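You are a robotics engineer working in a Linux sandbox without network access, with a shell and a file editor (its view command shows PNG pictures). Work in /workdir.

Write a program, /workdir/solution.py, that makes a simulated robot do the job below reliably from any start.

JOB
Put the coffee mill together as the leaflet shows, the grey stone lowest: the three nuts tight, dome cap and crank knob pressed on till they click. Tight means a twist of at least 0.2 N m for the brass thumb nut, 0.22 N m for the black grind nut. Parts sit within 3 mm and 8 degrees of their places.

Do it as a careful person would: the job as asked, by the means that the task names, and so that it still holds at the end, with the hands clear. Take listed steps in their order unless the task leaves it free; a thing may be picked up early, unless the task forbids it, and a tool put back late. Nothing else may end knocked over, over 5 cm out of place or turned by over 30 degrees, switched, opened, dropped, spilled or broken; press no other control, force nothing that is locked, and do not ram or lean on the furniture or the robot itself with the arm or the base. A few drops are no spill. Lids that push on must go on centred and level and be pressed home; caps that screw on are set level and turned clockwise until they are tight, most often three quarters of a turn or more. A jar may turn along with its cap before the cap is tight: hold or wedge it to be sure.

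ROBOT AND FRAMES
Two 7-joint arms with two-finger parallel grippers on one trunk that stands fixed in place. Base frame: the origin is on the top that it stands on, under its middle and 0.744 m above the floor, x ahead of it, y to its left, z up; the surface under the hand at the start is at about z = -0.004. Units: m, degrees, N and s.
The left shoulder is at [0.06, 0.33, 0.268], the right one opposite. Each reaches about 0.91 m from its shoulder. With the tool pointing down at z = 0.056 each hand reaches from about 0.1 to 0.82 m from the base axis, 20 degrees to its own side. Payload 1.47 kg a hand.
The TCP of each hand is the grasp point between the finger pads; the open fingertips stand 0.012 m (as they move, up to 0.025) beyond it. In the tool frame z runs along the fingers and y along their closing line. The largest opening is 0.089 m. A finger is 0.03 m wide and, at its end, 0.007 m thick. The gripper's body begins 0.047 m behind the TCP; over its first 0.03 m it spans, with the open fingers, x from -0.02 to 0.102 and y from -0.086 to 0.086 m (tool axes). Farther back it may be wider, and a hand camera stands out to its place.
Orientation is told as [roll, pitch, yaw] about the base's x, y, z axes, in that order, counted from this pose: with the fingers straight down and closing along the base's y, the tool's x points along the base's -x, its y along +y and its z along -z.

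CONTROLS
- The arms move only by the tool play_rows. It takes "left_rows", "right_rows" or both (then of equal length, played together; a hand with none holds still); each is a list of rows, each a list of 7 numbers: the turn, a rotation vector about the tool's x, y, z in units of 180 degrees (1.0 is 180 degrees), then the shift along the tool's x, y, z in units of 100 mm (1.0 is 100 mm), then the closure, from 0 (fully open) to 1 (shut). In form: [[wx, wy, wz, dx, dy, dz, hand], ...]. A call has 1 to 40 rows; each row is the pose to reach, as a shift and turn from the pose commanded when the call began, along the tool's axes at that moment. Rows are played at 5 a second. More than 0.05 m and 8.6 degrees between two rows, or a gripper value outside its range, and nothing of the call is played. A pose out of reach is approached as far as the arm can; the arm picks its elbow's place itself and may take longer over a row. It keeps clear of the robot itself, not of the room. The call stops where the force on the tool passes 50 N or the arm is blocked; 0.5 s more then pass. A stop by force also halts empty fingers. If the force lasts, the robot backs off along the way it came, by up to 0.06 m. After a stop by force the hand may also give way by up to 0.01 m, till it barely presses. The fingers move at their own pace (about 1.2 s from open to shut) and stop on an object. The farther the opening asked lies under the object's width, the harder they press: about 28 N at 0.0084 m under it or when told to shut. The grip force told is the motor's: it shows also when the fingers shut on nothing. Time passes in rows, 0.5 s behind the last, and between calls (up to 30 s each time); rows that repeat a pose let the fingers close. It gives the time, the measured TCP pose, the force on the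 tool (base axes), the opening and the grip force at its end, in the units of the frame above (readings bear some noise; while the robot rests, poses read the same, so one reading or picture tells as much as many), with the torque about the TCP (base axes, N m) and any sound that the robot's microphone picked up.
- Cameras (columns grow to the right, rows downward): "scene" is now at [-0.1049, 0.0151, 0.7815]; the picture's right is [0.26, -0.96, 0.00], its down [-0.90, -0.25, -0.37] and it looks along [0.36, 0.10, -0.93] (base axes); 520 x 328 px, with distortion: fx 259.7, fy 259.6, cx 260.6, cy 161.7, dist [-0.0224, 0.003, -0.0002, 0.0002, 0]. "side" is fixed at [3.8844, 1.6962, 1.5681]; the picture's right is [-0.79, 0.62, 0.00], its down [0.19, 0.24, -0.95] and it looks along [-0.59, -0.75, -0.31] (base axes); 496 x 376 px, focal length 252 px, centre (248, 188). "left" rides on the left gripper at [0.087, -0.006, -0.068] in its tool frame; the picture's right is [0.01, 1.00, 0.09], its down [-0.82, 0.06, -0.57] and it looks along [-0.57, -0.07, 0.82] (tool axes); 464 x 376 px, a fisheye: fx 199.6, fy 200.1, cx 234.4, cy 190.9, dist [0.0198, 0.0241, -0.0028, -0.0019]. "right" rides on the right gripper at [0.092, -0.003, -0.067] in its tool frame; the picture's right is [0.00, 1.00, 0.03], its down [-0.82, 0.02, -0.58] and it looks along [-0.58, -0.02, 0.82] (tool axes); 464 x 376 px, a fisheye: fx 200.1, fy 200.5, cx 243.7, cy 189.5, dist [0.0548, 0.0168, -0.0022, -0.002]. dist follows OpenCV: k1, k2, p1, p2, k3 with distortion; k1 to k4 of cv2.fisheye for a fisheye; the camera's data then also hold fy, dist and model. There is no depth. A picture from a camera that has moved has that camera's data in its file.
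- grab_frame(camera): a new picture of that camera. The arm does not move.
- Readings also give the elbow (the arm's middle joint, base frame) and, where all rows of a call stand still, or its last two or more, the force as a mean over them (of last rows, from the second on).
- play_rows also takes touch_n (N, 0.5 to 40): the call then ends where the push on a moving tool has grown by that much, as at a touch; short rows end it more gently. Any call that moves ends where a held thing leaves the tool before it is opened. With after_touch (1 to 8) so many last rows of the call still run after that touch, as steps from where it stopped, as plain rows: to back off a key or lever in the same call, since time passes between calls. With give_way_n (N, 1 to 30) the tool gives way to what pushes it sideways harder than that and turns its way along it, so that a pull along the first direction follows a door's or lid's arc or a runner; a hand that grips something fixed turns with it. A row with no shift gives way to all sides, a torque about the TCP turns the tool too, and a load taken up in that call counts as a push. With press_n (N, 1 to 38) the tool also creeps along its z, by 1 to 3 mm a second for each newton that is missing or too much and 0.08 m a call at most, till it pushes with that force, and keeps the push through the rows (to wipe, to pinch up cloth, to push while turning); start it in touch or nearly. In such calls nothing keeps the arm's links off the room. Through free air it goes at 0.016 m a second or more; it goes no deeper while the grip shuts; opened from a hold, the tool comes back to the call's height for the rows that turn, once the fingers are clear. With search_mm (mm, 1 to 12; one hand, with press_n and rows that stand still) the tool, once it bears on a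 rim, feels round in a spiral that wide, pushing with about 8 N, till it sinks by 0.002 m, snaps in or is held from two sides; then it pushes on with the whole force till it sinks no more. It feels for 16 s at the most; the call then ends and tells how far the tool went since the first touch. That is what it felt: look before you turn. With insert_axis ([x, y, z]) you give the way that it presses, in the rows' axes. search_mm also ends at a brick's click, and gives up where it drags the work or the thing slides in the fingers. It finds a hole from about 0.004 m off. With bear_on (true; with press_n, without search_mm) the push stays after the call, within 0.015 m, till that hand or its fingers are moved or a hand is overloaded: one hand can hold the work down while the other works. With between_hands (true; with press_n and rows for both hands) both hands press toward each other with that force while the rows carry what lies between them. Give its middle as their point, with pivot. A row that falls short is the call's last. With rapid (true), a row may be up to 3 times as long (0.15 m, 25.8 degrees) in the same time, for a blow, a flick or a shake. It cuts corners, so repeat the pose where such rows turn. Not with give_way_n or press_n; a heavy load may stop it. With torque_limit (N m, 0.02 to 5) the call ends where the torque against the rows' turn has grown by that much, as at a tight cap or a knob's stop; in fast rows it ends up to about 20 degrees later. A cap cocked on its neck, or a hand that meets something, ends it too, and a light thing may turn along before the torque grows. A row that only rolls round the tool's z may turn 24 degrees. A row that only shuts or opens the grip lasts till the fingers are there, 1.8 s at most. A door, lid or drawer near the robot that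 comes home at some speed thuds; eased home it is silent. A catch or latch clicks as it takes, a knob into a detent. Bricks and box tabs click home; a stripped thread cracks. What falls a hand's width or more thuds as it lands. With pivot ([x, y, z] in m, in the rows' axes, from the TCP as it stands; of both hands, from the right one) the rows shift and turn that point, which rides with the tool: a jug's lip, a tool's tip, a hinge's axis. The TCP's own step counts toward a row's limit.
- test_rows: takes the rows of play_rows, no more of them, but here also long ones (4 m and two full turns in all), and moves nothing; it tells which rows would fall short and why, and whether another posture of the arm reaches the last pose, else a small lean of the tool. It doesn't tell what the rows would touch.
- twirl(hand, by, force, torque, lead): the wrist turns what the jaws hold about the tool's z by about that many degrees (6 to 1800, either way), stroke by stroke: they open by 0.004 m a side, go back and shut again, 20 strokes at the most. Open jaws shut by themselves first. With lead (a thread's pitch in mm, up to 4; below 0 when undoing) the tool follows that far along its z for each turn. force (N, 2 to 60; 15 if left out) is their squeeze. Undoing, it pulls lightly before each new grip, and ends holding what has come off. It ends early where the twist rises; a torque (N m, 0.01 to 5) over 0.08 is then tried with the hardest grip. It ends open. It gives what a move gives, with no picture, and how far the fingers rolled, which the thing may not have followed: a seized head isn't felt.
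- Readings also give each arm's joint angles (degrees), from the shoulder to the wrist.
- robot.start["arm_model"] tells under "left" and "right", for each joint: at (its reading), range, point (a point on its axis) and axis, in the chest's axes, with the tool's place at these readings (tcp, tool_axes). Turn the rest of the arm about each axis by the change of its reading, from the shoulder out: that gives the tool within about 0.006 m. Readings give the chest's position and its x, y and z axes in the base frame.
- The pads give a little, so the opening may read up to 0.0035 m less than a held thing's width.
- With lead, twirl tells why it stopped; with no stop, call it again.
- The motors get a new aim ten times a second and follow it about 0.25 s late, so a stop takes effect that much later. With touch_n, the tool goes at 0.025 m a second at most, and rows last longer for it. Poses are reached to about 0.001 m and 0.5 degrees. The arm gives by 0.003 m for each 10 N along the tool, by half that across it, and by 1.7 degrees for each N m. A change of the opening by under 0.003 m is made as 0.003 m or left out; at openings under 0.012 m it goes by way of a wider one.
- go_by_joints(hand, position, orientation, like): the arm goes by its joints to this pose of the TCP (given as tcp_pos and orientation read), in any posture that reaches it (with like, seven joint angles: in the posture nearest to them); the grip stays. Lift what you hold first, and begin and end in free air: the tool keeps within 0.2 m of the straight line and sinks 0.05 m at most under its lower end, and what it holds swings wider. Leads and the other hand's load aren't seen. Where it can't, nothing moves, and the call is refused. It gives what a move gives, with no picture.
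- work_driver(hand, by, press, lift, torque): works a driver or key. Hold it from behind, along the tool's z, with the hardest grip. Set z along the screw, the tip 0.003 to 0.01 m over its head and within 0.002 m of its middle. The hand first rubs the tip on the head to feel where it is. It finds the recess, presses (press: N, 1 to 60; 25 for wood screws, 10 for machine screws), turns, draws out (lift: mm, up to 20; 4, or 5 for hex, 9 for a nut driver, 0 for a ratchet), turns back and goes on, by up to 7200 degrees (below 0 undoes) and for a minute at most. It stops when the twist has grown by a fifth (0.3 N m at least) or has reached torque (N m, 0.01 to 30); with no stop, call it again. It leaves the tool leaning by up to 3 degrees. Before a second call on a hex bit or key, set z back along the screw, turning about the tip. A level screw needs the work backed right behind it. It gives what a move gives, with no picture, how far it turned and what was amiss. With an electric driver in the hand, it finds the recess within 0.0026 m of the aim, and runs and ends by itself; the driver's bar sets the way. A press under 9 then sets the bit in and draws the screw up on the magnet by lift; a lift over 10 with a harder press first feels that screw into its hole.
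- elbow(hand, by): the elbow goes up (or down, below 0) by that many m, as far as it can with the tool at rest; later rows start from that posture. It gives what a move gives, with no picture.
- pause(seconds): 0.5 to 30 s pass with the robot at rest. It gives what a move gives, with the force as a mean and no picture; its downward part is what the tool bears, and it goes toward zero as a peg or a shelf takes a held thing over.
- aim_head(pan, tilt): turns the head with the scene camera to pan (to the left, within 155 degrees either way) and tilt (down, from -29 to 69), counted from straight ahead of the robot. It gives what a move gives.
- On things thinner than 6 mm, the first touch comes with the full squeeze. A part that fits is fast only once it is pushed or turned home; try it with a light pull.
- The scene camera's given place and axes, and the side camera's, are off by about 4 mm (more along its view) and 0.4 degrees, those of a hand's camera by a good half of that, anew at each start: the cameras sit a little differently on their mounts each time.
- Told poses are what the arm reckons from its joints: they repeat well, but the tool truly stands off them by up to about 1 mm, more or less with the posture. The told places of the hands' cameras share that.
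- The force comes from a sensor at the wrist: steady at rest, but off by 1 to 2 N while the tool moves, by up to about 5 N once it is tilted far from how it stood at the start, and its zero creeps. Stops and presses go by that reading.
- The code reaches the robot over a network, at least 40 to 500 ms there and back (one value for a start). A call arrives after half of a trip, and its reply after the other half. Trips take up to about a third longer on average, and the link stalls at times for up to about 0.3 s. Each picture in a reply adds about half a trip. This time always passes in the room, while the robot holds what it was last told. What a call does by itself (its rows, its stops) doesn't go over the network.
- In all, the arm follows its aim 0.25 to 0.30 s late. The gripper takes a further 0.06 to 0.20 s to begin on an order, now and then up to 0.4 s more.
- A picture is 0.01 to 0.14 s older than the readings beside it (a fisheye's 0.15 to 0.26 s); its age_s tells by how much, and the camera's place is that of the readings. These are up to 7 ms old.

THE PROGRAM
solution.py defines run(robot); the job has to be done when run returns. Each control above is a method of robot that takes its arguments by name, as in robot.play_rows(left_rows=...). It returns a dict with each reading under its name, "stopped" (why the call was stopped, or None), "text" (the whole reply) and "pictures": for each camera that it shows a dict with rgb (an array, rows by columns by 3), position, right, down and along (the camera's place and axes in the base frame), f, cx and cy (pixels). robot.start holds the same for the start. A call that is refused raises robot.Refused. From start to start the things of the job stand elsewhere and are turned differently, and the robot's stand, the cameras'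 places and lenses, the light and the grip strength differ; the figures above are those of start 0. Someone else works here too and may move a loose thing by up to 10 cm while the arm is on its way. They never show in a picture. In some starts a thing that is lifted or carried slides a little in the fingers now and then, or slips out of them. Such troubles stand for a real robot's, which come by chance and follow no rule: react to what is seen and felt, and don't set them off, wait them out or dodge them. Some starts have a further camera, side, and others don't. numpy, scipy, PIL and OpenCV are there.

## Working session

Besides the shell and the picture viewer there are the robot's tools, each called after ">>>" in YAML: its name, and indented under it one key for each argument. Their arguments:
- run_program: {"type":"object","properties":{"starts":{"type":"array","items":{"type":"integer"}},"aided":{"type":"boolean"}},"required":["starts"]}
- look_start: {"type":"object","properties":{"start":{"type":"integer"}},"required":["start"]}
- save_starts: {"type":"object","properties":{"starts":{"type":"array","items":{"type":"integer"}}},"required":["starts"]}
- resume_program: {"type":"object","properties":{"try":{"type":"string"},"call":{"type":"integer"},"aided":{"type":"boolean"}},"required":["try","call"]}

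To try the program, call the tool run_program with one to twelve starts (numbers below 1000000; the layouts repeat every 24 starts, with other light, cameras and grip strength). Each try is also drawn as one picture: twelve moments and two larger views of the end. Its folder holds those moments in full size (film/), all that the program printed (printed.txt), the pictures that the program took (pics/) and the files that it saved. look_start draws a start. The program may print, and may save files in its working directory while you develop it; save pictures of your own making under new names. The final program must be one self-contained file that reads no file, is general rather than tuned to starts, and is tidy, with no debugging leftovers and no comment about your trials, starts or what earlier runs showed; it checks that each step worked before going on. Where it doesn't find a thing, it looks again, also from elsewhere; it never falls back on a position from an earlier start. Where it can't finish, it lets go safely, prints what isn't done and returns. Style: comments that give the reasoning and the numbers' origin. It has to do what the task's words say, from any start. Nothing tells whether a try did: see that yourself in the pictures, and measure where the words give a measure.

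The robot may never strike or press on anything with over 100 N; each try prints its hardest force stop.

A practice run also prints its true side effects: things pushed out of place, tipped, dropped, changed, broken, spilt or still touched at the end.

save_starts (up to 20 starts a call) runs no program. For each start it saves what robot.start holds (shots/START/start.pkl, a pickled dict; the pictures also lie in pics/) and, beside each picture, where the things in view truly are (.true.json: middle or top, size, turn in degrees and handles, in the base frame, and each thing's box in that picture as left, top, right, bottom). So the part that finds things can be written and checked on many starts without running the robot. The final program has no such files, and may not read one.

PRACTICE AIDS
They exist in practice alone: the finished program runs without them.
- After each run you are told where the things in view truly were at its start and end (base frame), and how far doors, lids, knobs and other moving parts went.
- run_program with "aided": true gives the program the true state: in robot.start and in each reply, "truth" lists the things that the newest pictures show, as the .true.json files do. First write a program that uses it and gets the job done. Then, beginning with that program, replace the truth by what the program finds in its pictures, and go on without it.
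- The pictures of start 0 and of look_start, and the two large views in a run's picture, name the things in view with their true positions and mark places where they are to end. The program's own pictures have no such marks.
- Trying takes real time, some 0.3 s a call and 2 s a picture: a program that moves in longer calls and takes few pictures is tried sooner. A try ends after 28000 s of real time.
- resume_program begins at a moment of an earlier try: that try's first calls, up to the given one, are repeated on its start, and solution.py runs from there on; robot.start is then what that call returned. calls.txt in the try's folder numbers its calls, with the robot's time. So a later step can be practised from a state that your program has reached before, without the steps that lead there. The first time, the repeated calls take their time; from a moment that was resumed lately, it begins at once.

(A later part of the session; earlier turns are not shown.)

```bash
cd /workdir && cat src/f_scene.py src/g_world.py src/h_find.py
```

```text
from e_parts import *  # DEV

# ----------------------------------------------------------------------------
# Finding the mill, the parts board and whatever else stands on the table
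# ----------------------------------------------------------------------------

AREA = np.array([[-400.0, -1000.0], [1100.0, 1000.0]])  # all that the arms can come near
COARSE = 4.0  # the cell of maps that are made from pictures: about two pixels


def grid(cell=COARSE, z=0.0):
    x, y = np.meshgrid(*(np.arange(low + cell / 2, high, cell) for low, high in AREA.T), indexing='ij')
    return np.stack([x, y, np.zeros_like(x) + z], axis=-1).astype(np.float32)


def cells(chart, points):
    """The index into a map of AREA for each point."""
    index = ((points[..., :2] - AREA[0]) / (AREA[1] - AREA[0]) * chart.shape).astype(int)
    return tuple(np.moveaxis(np.clip(index, 0, np.array(chart.shape) - 1), -1, 0))


def disc(radius):
    return (norm(np.stack(np.mgrid[-radius:radius + 1, -radius:radius + 1], -1)) < radius + 0.4).astype(np.uint8)


def mosaic(views, points, material, shown=None):
    """How much each point looks like the material, over the views that show it. Near ones
    count most, and what is only seen from over a metre away fades."""
    total, weights = 0.0, 1.0
    for k, view in enumerate(views):
        pixels = view.pixels(points)
        weight = (view.free(pixels) if shown is None else shown[k]) * (1000 / norm(points - view.camera[:3, 3])) ** 4
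        total, weights = total + weight * view.likeness(pixels, material), weights + weight
    return total / weights


def nearest_views(views, point, count):
    showing = [view for view in views if view.free(view.pixels(point[None]))[0]]
    return sorted(showing, key=lambda view: norm(view.camera[:3, 3] - point))[:count]


def stereo_points(first, second):
    """Points on the patterned surfaces and edges that two pictures from nearby places show."""
    def blur(image, radius=3):
        return cv2.GaussianBlur(image, (0, 0), radius)

    # Both are redrawn with their rows in planes through the two eyes, at their own
    # 200 pixels to the radian. 64 shifts then reach to 130 mm from the eyes.
    eye = first.camera[:3, 3]
    base = second.camera[:3, 3] - eye
    aside = unit(np.cross(UP, base))
    roll, along = np.mgrid[-230:230, -240:240][..., None] / 200
    rays = np.sin(along) * unit(base) + np.cos(along) * (np.sin(roll) * aside
                                                         + np.cos(roll) * np.cross(aside, unit(base)))
    layers = []
    for view in (first, second):
        pixels = view.project(rays @ view.camera[:3, :3])
        grey = np.log(sample(view.rgb @ np.float32([0.6, 0.3, 0.1]), pixels) + 20)
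        detail = blur(grey, 0.8) - blur(grey, 4)
        layers.append(np.array([detail, blur(detail ** 2) + 0.02 ** 2, view.free(pixels)]))
    detail, power, free = layers[0]
    scores = np.empty((64,) + detail.shape, np.int8)  # correlation in percent
    for k in range(len(scores)):
        other = np.roll(layers[1], k, axis=2)
        scores[k] = 200 * blur(detail * other[0]) / (power + other[1]) * free * other[2]
    best = scores[1:-1].argmax(0) + 1
    before, peak, after = (np.take_along_axis(scores, best[None] + k, 0)[0] / 100 for k in (-1, 0, 1))
    rival = np.max([score * (np.abs(best - k) > 3) for k, score in enumerate(scores)], axis=0) / 100
    parallax = best + 0.5 * (after - before) / (2 * peak - before - after + 0.001)
    sure = (16 * parallax * (peak > np.maximum(0.7, rival + 0.12))).astype(np.int16)
    sure = cv2.filterSpeckles(sure, 0, 60, 12)[0] > 16
    angle = along[sure, 0]
    depth = norm(base) / (np.tan(angle) - np.tan(angle - parallax[sure] / 200)) / np.cos(angle)
    return (eye + rays[sure] * depth[:, None])[depth < 700]


def stereo_heights(views):
    """A map of the heights that at least two pairs of pictures agree on."""
    charts = []
    for first, second in zip(views[::2], views[1::2]):
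        points = stereo_points(first, second)
        points = points[points[:, 2] < first.tool[2, 3] - 25]  # what is higher belongs to the robot
        charts.append(np.full(grid().shape[:2], -50, np.float32))
        np.maximum.at(charts[-1], cells(charts[-1], points), points[:, 2])
    confirmed = np.sort([cv2.dilate(chart, disc(2)) for chart in charts], axis=0)[-2]
    return np.minimum(np.max(charts, axis=0), confirmed)


def outline_support(views, shape, pose):
    traces = [(view, trace(view, shape, inverse(view.camera) @ pose)) for view in views]
    return (sum(edge_support(view, found) @ found.weights for view, found in traces)
            / (sum(found.weights.sum() for _, found in traces) + 5))


def find_slab(views, shape, material, table_z, spread):
    """Finds a shape whose first solid is a big flat slab: first as a rectangle of the right
    colour in a rim of table, then by its edges. Returns (support, pose, scale)."""
    points = grid(z=table_z + PLATE)
    inside, around = mosaic(views, points, material), mosaic(views, points, 'table')
    low, high = shape.corners[0].min(0), shape.corners[0].max(0)
    offsets = np.stack(np.mgrid[-40:41, -40:41, :1], axis=-1)[:, :, 0] * COARSE
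    best, yaws, results = np.full(inside.shape, -9.0), np.zeros(inside.shape), []
    for yaw in range(0, 180, 4):
        outside = (np.abs(apply(turn(z=-yaw), offsets)) - (high - low) / 2)[..., :2].max(-1)
        core, rim = outside < 0, (outside > 3) & (outside < 22)
        core, rim = core / core.sum(), rim / rim.sum()
        score = cv2.filter2D(inside, -1, core) + cv2.filter2D(around, -1, rim / 2 - core)
        best, yaws = np.maximum(best, score), np.where(score > best, yaw, yaws)
    for _ in range(3):
        peak = np.unravel_index(best.argmax(), best.shape)
        best[norm(points - points[peak]) < 80] = -9
        near = nearest_views(views, points[peak], 5)
        for flip in (0, 180):
            guess = shift(*points[peak][:2], table_z) @ turn(z=yaws[peak] + flip)

            def posed(q):
                return shift(*q[:3]) @ guess @ turn(z=q[3]) @ zoom(1 + q[4]) @ shift(*-(low + high)[:2] / 2)

            q, _ = fit(lambda q: [(view, shape, inverse(view.camera) @ posed(q), ()) for view in near],
                       spread, (9, 7, 6, 5, 4, 3, 2, 2))
            results.append((outline_support(near, shape, posed(q)), posed(q) @ zoom(1 / (1 + q[4])), 1 + q[4]))
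    log('slab', np.array([r[0] for r in results]))  # DEV
    return max(results, key=lambda result: result[0])


def find_board(views, shape, table_z):
    """The board's rib and peg are faint and may carry parts, so the end
    that they are at is taken to be the one with more edges of any kind."""
    def clutter(pose):
        points = apply(pose, shape.edge[shape.edge[:, 2] > 10])
        return sum(norm(sample(slope, view.pixels(points))) @ view.free(view.pixels(points))
                   for view in nearest_views(views, pose[:3, 3], 4) for slope in view.slopes)

    support, pose, _ = find_slab(views, shape, 'copper', table_z, (15, 15, 0.01, 5, 0.0001))
    log('board', support, [clutter(p) for p in (pose, pose @ turn(z=180))])  # DEV
    return max(pose, pose @ turn(z=180), key=clutter) if support > 0.45 else None


def calibrate(views, arms, mill, scale, spindle_tops):
    """Fits the mill's pose and size together with the mounts of the hands' cameras. Each arm
    gets its own pose of the mill, as each stands off its told pose in its own way; where it
    has felt the spindle's top, that fixes the height. Returns the scale."""
    def pose_all(q):
        for arm, own in zip(arms, np.split(q[5:], len(arms))):
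            arm.mount = arm.told_mount @ shift(*own[:3]) @ turn(*own[3:6])
            arm.mill = mill @ shift(*q[:3] + own[6:9]) @ turn(*own[9:] + UP * q[3])
            if arm in spindle_tops:
                arm.mill[2, 3] = spindle_tops[arm] - SPINDLE_TOP * (scale + q[4])

    def sights(q):
        pose_all(q)
        return [(view, BODY, inverse(view.camera) @ view.arm.mill @ zoom(scale + q[4]), ()) for view in views]

    q, errors = fit(sights, [5, 5, 5, 2, 0.02] + ([3, 3, 4] + [0.3] * 3 + [0.6] * 3 + [0.1] * 3) * len(arms),
                    (9, 7, 5, 4, 3, 2, 1.5, 1.5))
    log('calibrate', q[:5], q[5:17], q[17:], errors[:17])  # DEV
    pose_all(q)
    for arm in arms:  # the mill stands level; its top is where the fit has to hold
        arm.mill = shift(*apply(arm.mill, UP * 170)[:2], arm.mill[2, 3]) @ turn(z=azimuth(arm.mill[:3, 0]))
    return scale + q[4]
from f_scene import *  # DEV

# ----------------------------------------------------------------------------
# What stands where, as maps of height, and ways through it
# ----------------------------------------------------------------------------

FINE = 2.0  # the cell of the height maps
MARGINS = (0, 2, 6, 10, 16, 24)  # there is a map with everything widened by each of these

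# The robot's own post and the arms' feet, as its cameras show them.
ROBOT = ([rod(56, 0, 130), box(-130, 25, -35, 35, 0, 900)]
         + [solid for y in (330, -330) for solid in (rod(64, 0, 40, 60, y), rod(55, 0, 340, 60, y))])


@lru_cache(maxsize=None)
def hand_points(opening):
    """Points all over the gripper, its camera and the wrist, in the tool frame."""
    # The outer knuckles swing with the fingers' 55 mm links.
    swing = np.degrees(np.arcsin((FULL_OPENING / 2 - 9) / 55) - np.arcsin((opening / 2 - 9) / 55))
    knuckle = apply(shift(0, 35, -91) @ turn(x=swing), np.r_[box(-6, 6, 0, 36, 0, 10), box(-6, 6, 30, 51, 18, 40)])
    solids = gripper_solids(opening) + [
        knuckle, knuckle * [1, -1, 1], box(-58, -35, -17, 17, -118, -83), box(76, 107, -22, 22, -100, -60),
        np.r_[box(35, 40, -18, 18, -135, -120), box(78, 100, -18, 18, -110, -95)], rod(46, -230, -110)]
    shape = Shape([(solid, None) for solid in solids], spacing=7)
    return np.r_[shape.edge, shape.skin, shape.points]


def draw(chart, solids, pose=np.eye(4)):
    """Raises a height map to the tops of convex solids."""
    for solid in solids:
        points = apply(pose, solid)
        corners = np.array(cells(chart, points)[::-1], np.int32).T.copy()
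        inside = cv2.fillConvexPoly(np.zeros(chart.shape, np.uint8), cv2.convexHull(corners), 1) > 0
        chart[inside] = np.maximum(chart[inside], points[:, 2].max())
    return chart


def polar_line(first, last, step):
    """Places from one to another in Arm.polar's terms, a row apart."""
    bearing, distance, height, twist, tilt = last - first
    length = norm([np.radians(bearing) * max(first[1], last[1]), distance, height])
    return np.linspace(first, last, int(max(length / step, np.hypot(bearing + twist, tilt) / 8)) + 2)[1:]


class World:
    NOTHING = -50.0  # the height of empty cells; the table itself is checked apart
    CARRY_HEIGHT = 60.0  # clears a part that someone has moved, and is no long way to fall
    LINK = rod(48, -48, -48)[::4]  # the underside of the arm's joints and tubes

    def __init__(self, views, mill, scale):
        """Starts from pairs of pictures of the whole table."""
        self.mill, self.scale, self.board = mill, scale, None
        self.loose, self.mounted = [], []
        self.table = self._table_top(views[::2])
        self.others = self._other_things(stereo_heights(views))
        self.redraw()

    @property
    def table_z(self):
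        return self.mill[2, 3]

    def _table_top(self, views):
        blue = (mosaic(views, grid(z=self.table_z), 'table') > 0.6).astype(np.uint8)
        labels, _ = ndimage.label(cv2.erode(blue, disc(3)))
        largest = np.argwhere(labels == np.bincount(labels[labels > 0]).argmax())
        return cv2.fillConvexPoly(np.zeros_like(blue), cv2.convexHull(largest[:, ::-1].astype(np.int32)), 1) > 0

    def _other_things(self, heights):
        """The leaflet, the pot and the like: all that is taller or bulkier than a part."""
        known = draw(draw(np.full_like(heights, self.NOTHING), ROBOT), BODY.scaled(self.scale).corners, self.mill)
        heights[cv2.dilate(known, disc(6)) > 30] = self.NOTHING
        heights = cv2.morphologyEx(heights, cv2.MORPH_CLOSE, disc(2))
        labels, _ = ndimage.label(heights > self.table_z + 60)
        tall = (labels > 0) & ((np.bincount(labels.ravel())[labels] * COARSE ** 2 > 75 ** 2)
                               | np.isin(labels, labels[heights > self.table_z + 130]))
        # Plain faces leave gaps, which are closed. Below 60 mm the things are continued
        # at the leaflet's slope of 60 degrees, and 10 mm are added for the map's error.
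        heights = cv2.morphologyEx(np.where(tall, heights, self.NOTHING), cv2.MORPH_CLOSE, disc(8))
        foot = self.table_z + 55 - 1.7 * COARSE * ndimage.distance_transform_edt(~tall)
        heights = np.maximum(cv2.dilate(heights, disc(1)) + 10, foot)
        return heights[cells(heights, grid(FINE))].astype(np.float32)

    def fixtures(self, without=()):
        """The shapes and poses of what a part may lie on."""
        return ([(BODY.scaled(self.scale), self.mill)]
                + ([(BOARD.scaled(self.scale), self.board)] if self.board is not None else [])
                + [(part.kind.shape, part.pose) for part in self.mounted if part not in without])

    def redraw(self, without=()):
        self.ground = np.full_like(self.others, self.NOTHING)
        for shape, pose in self.fixtures(without):
            draw(self.ground, shape.corners, pose)
        self.fixed = draw(np.maximum(self.ground, self.others), ROBOT)
        chart = self.fixed.copy()
        for part in self.loose:
            if part.pose is not None and part not in without:
                draw(chart, part.kind.shape.corners, part.pose)
        self.charts = [chart]
        for step in np.diff(MARGINS):
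            self.charts.append(cv2.dilate(self.charts[-1], disc(int(step / FINE))))

    def support(self, points):
        """The height of the surface under the points."""
        return np.maximum(self.ground[cells(self.ground, points)], self.table_z)

    def shows(self, view, points):
        """Which points are in the picture with nothing tall in front of them."""
        shown = view.free(view.pixels(points))
        for share in np.arange(0.06, 0.95, 0.06):
            ray = points + (view.camera[:3, 3] - points) * share
            shown &= self.fixed[cells(self.fixed, ray)] < ray[..., 2]
        return shown

    def arm_points(self, arm, tool, hand):
        """The hand's points and those of the forearm in the base frame."""
        points, posture = [apply(tool, hand)], arm.posture(tool)
        if posture:
            elbow, wrist, _ = posture
            points += [self.LINK + centre for centre in (apply(tool, -UP * arm.HAND), *np.linspace(wrist, elbow, 8))]
        return np.vstack(points)

    def depth(self, points, level):
        """How far the points reach down into the things, these widened by MARGINS[level]."""
        return (self.charts[level][cells(self.ground, points)] - points[:, 2]).max()

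    def hits(self, points):
        """For each of MARGINS, how many of the points come closer than that to something."""
        index, heights = cells(self.ground, points), points[:, 2]
        return np.array([np.count_nonzero(np.maximum(chart[index], self.table_z) > heights) for chart in self.charts])

    def route(self, arm, start, goal, hand):
        """Poses from above the start to above the goal, over one hump and no higher than
        needed, with the widest margin that can be kept. None where there is no way."""
        first, last = arm.polar(start), arm.polar(goal)
        for level, detour in itertools.product((5, 3, 1), (None, 430, 330, 530)):
            corners = [first, last]
            if detour:
                corners[1:1] = [np.r_[end[0], detour, end[2:]] for end in corners]
            way = np.vstack([first] + [polar_line(a, np.r_[b[:2], a[2], b[3:]], 25)
                                       for a, b in zip(corners, corners[1:])])
            way[:, 2] = min(first[2], last[2])
            needed = []
            for place in way:
                points = self.arm_points(arm, arm.from_polar(*place), hand)
                needed.append(place[2] + max(self.depth(points, level) + 20,
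                                             self.table_z + self.CARRY_HEIGHT - points[:, 2].min()))
            needed = ndimage.maximum_filter1d(needed, 3)
            needed[[0, -1]] = np.maximum(needed[[0, -1]], (first[2], last[2]))
            hump = np.minimum(np.maximum.accumulate(needed), np.maximum.accumulate(needed[::-1])[::-1])
            steps = np.arange(len(way))
            way[:, 2] = (hump - 30 * np.abs(steps - steps[:, None])).max(1)
            poses = [arm.from_polar(*place) for place in way]
            if way[:, 2].max() < 480 and all(arm.reaches(pose, -10) for pose in poses):
                return poses
        return None
from g_world import *  # DEV

# ----------------------------------------------------------------------------
# Finding the parts
# ----------------------------------------------------------------------------

# A part scores 0.35 to 0.85 where it lies; other things seldom come to 0.3.
WEAK_MATCH, PLAIN_MATCH = 0.22, 0.55


def match(views, shape, pose, offsets=np.zeros((1, 3)), blockers=()):
    """How well the pictures show the shape at the pose, moved by each of the
    offsets: the share of its edges that are there times that of its colour."""
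    edges, colour, edge_count, colour_count = 0.0, 0.0, 3.0, 1.0
    for view in views:
        back = inverse(view.camera)
        slides = (view.pixels(pose[:3, 3] + offsets) - view.pixels(pose[:3, 3]))[:, None]
        found = trace(view, shape, back @ pose, [(other, back @ where) for other, where in blockers])
        found.pixels = found.pixels + slides
        edges, edge_count = edges + edge_support(view, found) @ found.weights, edge_count + found.weights.sum()
        index = shape.skin_seen(apply(inverse(pose), view.camera[:3, 3]))
        points = apply(pose, shape.skin[index])
        pixels = view.pixels(points)
        # Steel mirrors the light above; its flanks show whatever is around.
        free = view.free(pixels) & ((shape.material[index] != 'steel') | (shape.skin_normal[index] @ pose[2, :3] > 0.9))
        for other, where in blockers:
            free &= ~other.hides(apply(inverse(where), points), apply(inverse(where), view.camera[:3, 3]))
        for material in set(shape.material) - {None}:
            chosen = pixels[free & (shape.material[index] == material)]
            colour, colour_count = colour + view.likeness(chosen + slides, material).sum(1), colour_count + len(chosen)
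    return np.maximum(edges / edge_count, np.zeros(len(offsets))) * colour / colour_count


def refine(views, kind, pose, spread=3.0, blockers=()):
    """Fits a lying part's place and turn to the edges in the pictures."""
    def posed(q):
        return shift(*pose[:2, 3] + q[:2]) @ turn(z=q[2]) @ shift(*-pose[:2, 3]) @ pose

    def sights(q):
        return [(view, kind.shape, inverse(view.camera) @ posed(q),
                 [(other, inverse(view.camera) @ where) for other, where in blockers]) for view in views]

    turns = kind.period or 5 < lean_of(pose) < 175
    return posed(fit(sights, (spread, spread, 3 * spread if turns else 0.001), (3, 2, 1.5, 1.5))[0])


def locate(views, world, kind, spot, rest):
    """The part's best (match, pose) close to a spot, lying at the given rest."""
    views = nearest_views([view for view in views if world.shows(view, spot[None] + UP * 8)[0]], spot, 3)
    if not views:
        return 0.0, None
    step = np.clip(norm(views[0].camera[:3, 3] - spot) / 140, 1.5, 3)  # 1.5 pixels
    radius = norm(apply(kind.resting(rest), kind.shape.points)[:, :2]).max()
    line = np.arange(-1, 1.01, step / max(12, radius / 3)) * max(12, radius / 3)
    offsets = np.stack(np.meshgrid(line, line, 0.0), axis=-1).reshape(-1, 3)
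    heights = world.support(spot + offsets)
    blockers = [(shape, pose) for shape, pose in world.fixtures()[:1] if norm(pose[:2, 3] - spot[:2]) < 200]
    period = kind.period if rest in (0, 180) else 360
    yaw_step = np.clip(np.degrees(2.5 * step / radius), 6, 15)
    tries = []
    for height, yaw in itertools.product(np.unique(heights), np.arange(0, period or 1, yaw_step)):
        pose, level = shift(*spot[:2], height) @ turn(z=yaw) @ kind.resting(rest), offsets[heights == height]
        scores = match(views, kind.shape, pose, level, blockers)
        tries.append((scores.max(), shift(*level[scores.argmax()]) @ pose))
    poses = [refine(views, kind, pose, blockers=blockers) for _, pose in sorted(tries, key=first_item)[-3:]]
    usual = 1.0 if rest == kind.rests[0] else 0.8
    return max(((usual * match(views, kind.shape, pose, blockers=blockers)[0], pose) for pose in poses),
               key=first_item)


def hold_seen(view, kind, hold):
    """The tool's pose in a held part's frame as the picture shows it. The fingers fix the part
    along their closing line; it can only slide along their faces and swing about that line."""
    held = inverse(hold)
    pinch = shift(z=fingertip(kind.width) - 5)

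    def posed(q):
        return shift(q[0], 0, q[1]) @ pinch @ turn(y=q[2]) @ inverse(pinch) @ held @ turn(z=q[3])

    def score(q):
        return match([view], kind.shape, view.tool @ posed(q))[0]

    def fitted(guess, spread):
        return guess + fit(lambda q: [(view, kind.shape, inverse(view.arm.mount) @ posed(guess + q), ())], spread)[0]

    # Only a big part shows its tilt and turn well enough to improve on how it lay.
    steady = np.zeros(4)
    if np.ptp(kind.shape.points, axis=0).max() > 42:
        steady = fitted(steady, (0.3, 0.3, 1.5, 1.5 if kind.period else 0.001))
    slides = np.stack(np.meshgrid(np.arange(-9, 9.1), 0.0, np.arange(-6, 12.1)), axis=-1).reshape(-1, 3)
    tries = []
    for swing in range(-24, 25, 4):
        scores = match([view], kind.shape, view.tool @ posed([0, 0, swing, 0]), slides @ view.tool[:3, :3].T)
        scores *= 1 - np.abs(slides @ view.tool[:2, :3].T).sum(1) / 100 - abs(swing) / 200
        tries.append((scores.max(), np.r_[slides[scores.argmax(), ::2], swing, 0]))
    slid = fitted(max(tries, key=first_item)[1], (0.5, 0.5, 2, 2 if kind.period else 0.001))
    log('inhand', kind.name, round(score(np.zeros(4)), 2), steady, round(score(steady), 2), slid, round(score(slid), 2))  # DEV
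    return inverse(posed(slid if score(slid) > 1.25 * score(steady) + 0.02 else steady))


def likely_spots(views, world, kind, rest, points, vacant, shown):
    """Spots where the part's colour fills its width and ends there, the likeliest first."""
    skin = apply(kind.resting(rest), kind.shape.skin[kind.shape.skin_seen(kind.resting(rest)[2, :3] * 1e4)])
    heat = np.zeros(vacant.shape, np.float32)
    tints = ('brass', 'lit brass') if kind.shape.material[0] == 'brass' else kind.shape.material[:1]
    for tint in tints:
        heat[world.table] += mosaic(views, points[world.table] + UP * np.median(skin[:, 2]), tint, shown)
    for height in np.unique(points[vacant, 2]):  # it has to stand out from what it lies on
        level = points[..., 2] == height
        heat[level] -= np.median(heat[level & vacant]) * (np.count_nonzero(level) > 200)
    spun = np.vstack([apply(turn(z=yaw), skin[norm(skin[:, :2]) < 0.55 * kind.width]) for yaw in range(0, 360, 10)])
    core = np.histogram2d(*spun[:, :2].T, bins=(np.arange(-14, 16) - 0.5) * COARSE)[0]
    rim = (ndimage.binary_dilation(core, disc(3)) & ~ndimage.binary_dilation(core, disc(2))).astype(np.uint8)
    # The rim's brightest point counts too, so that lines such as the table's edge drop out.
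    heat = (cv2.filter2D(heat, -1, core / core.sum() - 0.3 * rim / rim.sum())
            - 0.5 * cv2.dilate(cv2.filter2D(heat, -1, core / core.sum()), rim)) * vacant
    while heat.max() > 0.01:
        spot = points[np.unravel_index(heat.argmax(), heat.shape)]
        heat[norm(points[..., :2] - spot[:2]) < max(20, kind.width * 0.6)] = 0
        yield spot


def search(views, world, kind, near=None, wrong=()):
    """The part's best (match, pose) on the table, or near a point, where no other part is known to be."""
    points = grid()
    points[..., 2] = world.support(points)
    vacant = world.table & (world.fixed[cells(world.fixed, points)] < points[..., 2] + 20)
    taken = np.full(vacant.shape, world.NOTHING)
    for part in [*world.loose, *wrong]:
        if part.pose is not None:
            draw(taken, part.kind.shape.corners, part.pose)
    vacant &= cv2.dilate(taken, disc(1)) == world.NOTHING
    if near is not None:
        vacant &= norm(points[..., :2] - near[:2]) < 200
    shown = [world.shows(view, points[world.table] + UP * 8) for view in views]
    best = 0.0, None
    L.results = []  # DEV
    for rest in kind.rests:
        spots = likely_spots(views, world, kind, rest, points, vacant, shown)
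        for count, spot in zip(range(16 if rest == kind.rests[0] else 5), spots):
            if best[0] > PLAIN_MATCH - 0.02 * count:  # the less likely the spots, the sooner content
                break
            score, pose = locate(views, world, kind, spot, rest)
            L.results.append((score, pose))  # DEV
            if score > best[0] and vacant[cells(vacant, Part(kind, pose).middle)]:
                best = score, pose
    return best
```

```bash
cd /workdir && cat src/i_plan.py src/devlog.py t4.py hl.sh lg.sh
```

```text
from h_find import *  # DEV

# ----------------------------------------------------------------------------
# Choosing how to take a part and where to take it
# ----------------------------------------------------------------------------

HOVER = 55.0  # the hand looks at a part from this far above its grasp
DRAWER_OUT, DRAWER_IN = 86.0, 32.0  # from home: where it is lowered, and where the fingers have to let go


@dataclass(eq=False)
class Grasp:
    arm: Arm
    hold: np.ndarray  # the tool's pose in the part's frame
    opening: float  # on the way down to the part
    cost: float


@dataclass
class Plan:
    part: Part
    grasp: Grasp
    goal: np.ndarray  # the part's pose afterwards, in the mill's frame
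    mounts: bool  # or is it only set down on the table?


def holding_pose(part, side, tilt, height):
    """The tool's pose with the fingertips' edge across the part's axis at that height on it."""
    kind = part.kind
    # The drawer is taken near its front, so that it can go half way in.
    anchor = apply(part.pose, [0, -kind.width / 2 * (kind.name == 'drawer'), height])
    # Tilted, a corner of the 30 mm wide fingers is lowest; it has to keep 1.5 mm off the ground.
    drop = anchor[2] - apply(part.pose, kind.shape.points)[:, 2].min() - 1.5
    aside = np.sign(tilt) * np.clip(15 - drop / max(np.sin(np.radians(abs(tilt))), 0.01), 0, 13)
    return (tool_pose(anchor, azimuth(part.pose[:3, 1]) - 90 + side, tilt)
            @ shift(-aside, 0, -fingertip(kind.width)))


def laden_hand(kind, hold):
    return np.r_[hand_points(round(kind.width)), apply(inverse(hold), kind.shape.edge[::2])]


class Planner:
    # What it costs to come closer to something than each of MARGINS.
    CRAMP = np.array([0, 0, 5, 2, 0.8, 0.4])
    SHIFT_TILTS = (0, 15, -15, 25, -25, 35, -35, -45, -55)  # beyond 35 the camera meets the table

    def __init__(self, world, arms, approachable):
        self.world, self.arms, self.approachable = world, arms, approachable
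        self.strains = {}

    def strain(self, arm, tool, width, opening, least=2):
        """How awkward it is to grip or let go at the pose; infinite where the arm does
        not get there from above or keeps less than the least margin from other things."""
        key = arm, (tool.round(2) + 0.0).tobytes(), round(opening), least
        if key not in self.strains:
            self.strains[key] = np.inf
            if arm.reaches(tool) and arm.reaches(shift(z=HOVER) @ tool):
                hand = np.r_[hand_points(round(opening)), hand_points(round(width))]
                hits = self.world.hits(self.world.arm_points(arm, tool, hand))
                _, distance, _, twist, _ = arm.polar(tool)
                if not hits[MARGINS.index(least)]:
                    self.strains[key] = (self.CRAMP @ ((hits > 0) + hits / 100)
                                         + (twist / 160) ** 4 + ((distance - 450) / 250) ** 2)
        return self.strains[key]

    def redraw(self, without):
        self.world.redraw(without)
        self.strains = {}

    def grasps(self, part, tilts, least):
        """The ways to take a part as it lies, the easiest first."""
        kind, found = part.kind, []
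        lying = 45 < lean_of(part.pose) < 135
        for arm, side, tilt in itertools.product(self.arms, (0, 180) if lying else kind.sides, tilts):
            height = max(kind.hold, min(0.55 * kind.height, 10)) if tilt else kind.hold
            if lean_of(part.pose) >= 135:
                height = kind.height / 2
            # Fingertips can only reach below a part that lies on the board's rib.
            for height, spare in itertools.product({height, max(height, 0.3)}, (20, 10)):
                tool = holding_pose(part, side, tilt, height)
                opening = kind.width + spare
                cost = self.strain(arm, tool, kind.width, opening, least)
                if cost < np.inf and kind.shape.distance(
                        apply(inverse(part.pose) @ tool, hand_points(round(opening))[::2])).min() > 2:
                    cost += (2 * (spare < 20) + 4 * (kind.hold < 0 < height) + abs(tilt - tilts[0]) / 20
                             + norm(rotation_vector(inverse(arm.aim) @ tool)) / 150)
                    found.append(Grasp(arm, inverse(part.pose) @ tool, opening, cost))
        return sorted(found, key=lambda grasp: grasp.cost)

    def options(self, part, grasps, goals, mounts):
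        """The plans that join one of the grasps with one of the goals, the easiest first."""
        width, found = part.kind.width, []
        for grasp, goal in itertools.product(grasps, goals):
            # Set down with tilted fingers, a part may have to fall the last 3 mm.
            tool = shift(z=0 if mounts else 3) @ self.world.mill @ goal @ grasp.hold
            if -60 < side_and_tilt(tool)[1] < 40:
                cost = grasp.cost + self.strain(grasp.arm, tool, width, width + 10, 2 if mounts else 10)
                found.append((cost, Plan(part, grasp, goal, mounts)))
        return [plan for cost, plan in sorted(found, key=first_item) if cost < np.inf]

    def first_workable(self, plans, refused):
        """The first plan that the robot agrees to; `refused` gathers the tool poses that it does not."""
        for plan in plans:
            grasp, goal = plan.grasp, self.world.mill @ plan.goal
            ends = ((plan.part.pose @ grasp.hold, hand_points(round(grasp.opening))),
                    (goal @ grasp.hold, laden_hand(plan.part.kind, grasp.hold)))
            if len(refused) < 60 and not any(arm is grasp.arm and np.allclose(tool, other, atol=0.05)
                                             for tool, _ in ends for arm, other in refused):
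                barred = next((tool for tool, hand in ends if not self.approachable(grasp.arm, tool, hand)), None)
                if barred is None:
                    return plan
                refused.append((grasp.arm, barred))
        return None

    def to_seat(self, part, seats, least):
        if lean_of(part.pose) > 45:
            return None
        return self.first_workable(self.options(part, self.grasps(part, part.kind.tilts, least), seats, True), [])

    def free_spots(self, part):
        """Places on the table with room all round, near the mill and handy for both arms."""
        world = self.world
        points = grid(z=world.table_z)
        free = world.table & (world.charts[0][cells(world.ground, points)] < world.table_z)
        free &= ~self.in_drawer_lane(points)
        score = (np.minimum(ndimage.distance_transform_edt(free) * COARSE, 130)
                 - 0.1 * norm(points - world.mill[:3, 3]) - 0.05 * norm(points - part.middle))
        for arm in self.arms:
            score -= 0.25 * np.maximum(np.abs(norm((points - arm.shoulder)[..., :2]) - 460) - 140, 0)
        for _ in range(8):
            spot = points[np.unravel_index(score.argmax(), score.shape)]
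            score[norm(points - spot) < 90] = -np.inf
            yield spot

    def goals_at(self, spot, kind, rest):
        poses = [shift(*spot) @ turn(z=yaw) @ kind.resting(rest) for yaw in range(0, 360, 15)]
        return [inverse(self.world.mill) @ pose for pose in poses
                if self.world.depth(apply(pose, kind.shape.edge), MARGINS.index(16)) < 0]

    def resting_place(self, part, arm, hold):
        """Where a part that is in the hand can be set down, or None."""
        for rest, spot in itertools.product(sorted(part.kind.rests), self.free_spots(part)):
            goals = self.goals_at(spot, part.kind, rest)
            for plan in self.options(part, [Grasp(arm, hold, part.kind.width, 0)], goals, False)[:3]:
                if self.approachable(arm, self.world.mill @ plan.goal @ hold, laden_hand(part.kind, hold)):
                    return self.world.mill @ plan.goal
        return None

    def in_drawer_lane(self, points):
        """Whether the points are where the drawer, and the fingers beside it, still have to pass."""
        x, y, _ = np.moveaxis(apply(inverse(self.world.mill), points), -1, 0) / self.world.scale
        return (np.abs(x) < 60) & (y < FRONT) & (y > -175) & (not self.world.mounted)

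    def to_table(self, part, seats, least):
        """Sets the part down, upright or a quarter turn nearer to it; if seats
        are given, then so that it can be taken to one of them from there."""
        world, kind = self.world, part.kind
        rest = sorted(kind.rests)[1] if lean_of(part.pose) > 135 else 0
        grasps, refused = self.grasps(part, self.SHIFT_TILTS, least), []
        for spot in self.free_spots(part):
            goals = self.goals_at(spot, kind, rest)
            for _ in range(6 if kind.period > 90 else 1):
                plan = self.first_workable(self.options(part, grasps, goals, False), refused)
                if plan is None:
                    break
                if rest or not seats or self.to_seat(Part(kind, world.mill @ plan.goal), seats, 6):
                    return plan
                goals = [goal for goal in goals if goal[:3, 0] @ plan.goal[:3, 0] < 0.8]
        return None

    def make_room(self, part, seats, least):
        """Moves another part that lies where the hand has to go."""
        self.redraw(self.world.loose)
        plan = self.to_seat(part, seats, least) or self.to_table(part, seats, least)
        if plan is None:
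            return None
        hand = np.r_[hand_points(round(plan.grasp.opening)), laden_hand(part.kind, plan.grasp.hold)]
        swept = np.vstack([apply(pose @ plan.grasp.hold, hand) for pose in (part.pose, self.world.mill @ plan.goal)])
        for other in self.world.loose:
            if (other is not part and other.pose is not None
                    and other.kind.shape.distance(apply(inverse(other.pose), swept)).min() < 12):
                plan = self.out_of_the_way(other)
                if plan:
                    return plan
        return None

    def out_of_the_way(self, part):
        self.redraw([part])
        return self.to_table(part, (), 6) or self.to_table(part, (), 2)

    def next_move(self, part, seats):
        """The next move that brings the part nearer to one of its seats, or None."""
        for other in self.world.loose:
            if other is not part and other.pose is not None and self.in_drawer_lane(
                    apply(other.pose, other.kind.shape.edge)).any():
                return self.out_of_the_way(other)
        for least in (6, 2):
            self.redraw([part])
            for way in (self.to_seat, self.to_table, self.make_room):
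                plan = way(part, seats, least)
                if plan:
                    return plan
        return None
import pickle, time, numpy as np
np.set_printoptions(suppress=True,linewidth=170,precision=2)
class L: n=0; views=0; tag=''; on=False; t0=time.time(); truth=None; calls=0
def log(*a):
    if L.on:
        with open('log.txt','a') as f: print(*a,file=f)
    else: print(*a)
class Counting:
    def __init__(s,r): s._r=r; s.start=r.start; s.Refused=r.Refused; L.on=True; L.t0=time.time(); L.calls=0; L.views=0
    def __getattr__(s,n):
        f=getattr(s._r,n)
        def g(**k):
            L.calls+=1; r=f(**k); L.truth=r.get('truth'); return r
        return g
KNOWN=('left','right','clock','chest','head')
def log_call(arm,control,a):
    if control=='pause': return
    r=arm.reply; o={k:(len(v) if k.endswith('rows') else np.round(v,2).tolist() if not isinstance(v,(str,bool)) else v) for k,v in a.items() if k not in('hand','like')}
    extra=[l for l in r['text'].split('\n') if not l.startswith(KNOWN) or l.startswith(('left hand','right hand'))]
    log(f"   #{L.calls} t{r['clock']} r{time.time()-L.t0:.0f} {control} {o} p{arm.tool[:3,3]} o{arm.reading('orientation')} w{arm.opening:.1f} g{arm.reading('grip_force')} F{arm.reading('wrist_force')} T{arm.reading('ft_torque')} j{arm.reading('joint angles').round().astype(int).tolist()}",' | '.join(extra))
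def log_view(v):
    if L.on:
        with open('views.pkl','ab') as f:
            pickle.dump(dict(rgb=v.rgb,told=v.told,focal=v.focal,centre=v.centre,dist=v.distortion,opening=v.opening,arm=v.arm.name,told_mount=v.arm.told_mount,mount=v.arm.mount,tag=L.tag,truth=L.truth,call=L.calls),f)
        log(f'   #{L.calls} view {L.views} {v.arm.name} {L.tag}')
    v.number=L.views; L.views+=1
    return v
NAMES={'grounds drawer':'drawer','grey bed stone':'grey stone','white runner stone':'white stone','square drive sleeve':'sleeve','stone casing':'casing','copper hopper':'hopper','feed worm':'worm','mill crank':'crank','thrust washer':'washer','red spacer':'spacer','brass thumb nut':'thumb nut','black grind nut':'grind nut','dome cap':'cap','crank knob':'knob'}
from a_geom import *
def versus(kind,pose,frame=np.eye(4)):
    T=[t for t in L.truth or [] if NAMES.get(t['name'])==kind.name]
    if not T or pose is None: return ''
    p=kind.shape.points; c=apply(pose,(p.min(0)+p.max(0))/2); t=min(T,key=lambda t:norm(np.array(t['centre'])*1000-c))
    return f"err{(c-np.array(t['centre'])*1000)@frame[:3,:3]} yaw {wrap(azimuth(pose[:3,1])-90-t['yaw'],kind.period or 360):.0f} lean {lean_of(pose):.0f}/{t['tilt']}"
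def log_part(what,part,score):
    log(what,part.kind.name,f'{score:.2f}',None if part.pose is None else part.middle.round(),versus(part.kind,part.pose))
def log_held(job,arm,what,old=None):
    part,hold=job.load
    log(what,part.kind.name,f'w{arm.opening-part.kind.width:.1f}',*([versus(part.kind,arm.tool@inverse(hold),arm.tool),'| was',versus(part.kind,arm.tool@inverse(old),arm.tool)] if old is not None else []))
def log_state(job):
    w=copy.copy(job.world); w.charts=w.ground=w.fixed=None
    log(f'STATE call {L.calls} mounted {len(w.mounted)} t{max(a.reply["clock"] for a in job.arms)} r{time.time()-L.t0:.0f} cpu{time.process_time():.0f}')
    import gzip
    if L.on: pickle.dump((w,[(a.mount,a.mill) for a in job.arms],job.active and job.active.name),gzip.open(f'state{len(w.mounted)}.pkl','wb',1))
def restore(job,Planner):
    import gzip
    if not getattr(L,'resume',None): return False
    job.world,A,act=pickle.load(gzip.open(L.resume))
    for a,x in zip(job.arms,A):
        a.mount,a.mill=x
        if a.name==act: job.active=a
    job.planner=Planner(job.world,job.arms,job.approachable); job.world.redraw(); return True
def log_end(job):
    if job.world is None: return
    L.tag='end'; w=job.world; T={}
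    if 'truth' not in job.robot.start: return
    for v in range(2):
        for t in (job.robot.grab_frame(camera='scene')['truth'] if v==0 else job.look_at(apply(w.mill,UP*100),200,1) and L.truth): T[t['name'],tuple(t['centre'])]=t
    job.park()
    log('END',f'scale {w.scale:.3f}','; '.join(f"{NAMES[t['name']]} {(apply(inverse(w.mill),np.r_[t['centre'][:2],t['foot_top_z'][0]]*1000)/w.scale).round().astype(int).tolist()} {wrap(t['yaw']-azimuth(w.mill[:3,0]),90):.0f}"+(f" T{t['tilt']}" if t['tilt'] else '') for t in T.values() if t['name'] in NAMES))
from t1 import *
from j_job import *
class FA(Arm):
    def __init__(s,n): s.name=n; s.outward=1 if n=='left' else -1; s.shoulder=np.array([60,330.*s.outward,268]); s.aim=s.from_polar(70*s.outward,420,420,0,0)
def dry(W):
    arms=[FA('left'),FA('right')]; J=Job.__new__(Job); J.world=W; J.crank_turn=lambda:0
    P=J.planner=Planner(W,arms,lambda a,t,h:W.route(a,a.aim,t,h) is not None); J.approachable=P.approachable; J.arms=arms; J.active=None
    for a in arms: a.mill=W.mill
    out=[]
    for part in list(W.loose):
        seats=J.seats(part.kind)
        for n in range(8):
            t=time.time(); plan=P.next_move(part,seats)
            if plan is None: out.append(f'{part.kind.name} NONE {time.time()-t:.0f}s'); plan=Plan(part,None,seats[0],True)
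            else:
                g=plan.grasp; out.append(f"{plan.part.kind.name[:6]}{'' if plan.mounts else '>T'} {g.arm.name[0]} c{g.cost:.0f}"+(f" t{g.arm.polar(plan.part.pose@g.hold)[4]:.0f}" if not plan.mounts else '')+(f' {time.time()-t:.0f}s' if time.time()-t>3 else ''))
            plan.part.pose=W.mill@plan.goal; print(out[-1],end=', ',flush=True)
            if plan.mounts: break
        W.loose.remove(part); W.mounted.append(part)
        if 'nut' in part.kind.name:
            try: a,_,s=J.turning_room(part); out.append(f'stroke {a.name[0]}{s}')
            except Trouble: out.append('stroke NONE')
    print([o for o in out if 'stroke' in o])
if __name__=='__main__':
  for st in (100,104,113):
    V,arms=loadv(23,start=st); A_=list(arms.values())
    q,M,s=find_slab(V[::2],BODY,'dark',-4,(15,15,4,5,.04))
    s=calibrate(nearest_views(V[::2],M[:3,3],8),A_,M,s,{a:{100:-8,104:-6,113:-7.5}[st]+192*s for a in A_})
    W=World(V,A_[0].mill,s); W.board=find_board(V[::2],BOARD.scaled(s),W.table_z); W.loose=[Part(k.scaled(s)) for k in KINDS]; W.redraw()
    T=[t for t in lib0.truth_of(st%24) if t['name'] in NAMES]
    for p in W.loose:
        t=[t for t in T if NAMES[t['name']]==p.kind.name][0]; T.remove(t); c=Part(p.kind,true_pose(t,p.kind)).middle
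        p.pose=shift(*c[:2],W.support(c) if p.kind.name!='sleeve' else W.table_z+8)@turn(z=t['yaw']+180*(t['tilt']>20))@p.kind.resting(t['tilt'])
    dry(W)
#!/bin/bash
# high-level log: hl.sh RUN START [width]
grep -v '^   #' runs/$1_start$2/log.txt | sed -e 's/  */ /g' -e 's/\[ /[/g' -e 's/ \]/]/g' -e 's/\([0-9]\.[0-9]\)[0-9]\+/\1/g' | cut -c1-${3:-200}
#!/bin/bash
sed -e 's/ j\[[^]]*\]//' -e "s/{'\(left\|right\)_rows': /{/" -e 's/  */ /g' -e 's/: the force on the tool changed by as much.*got//' runs/$1*/log.txt | grep -v ' view ' | cut -c1-${2:-260}
```

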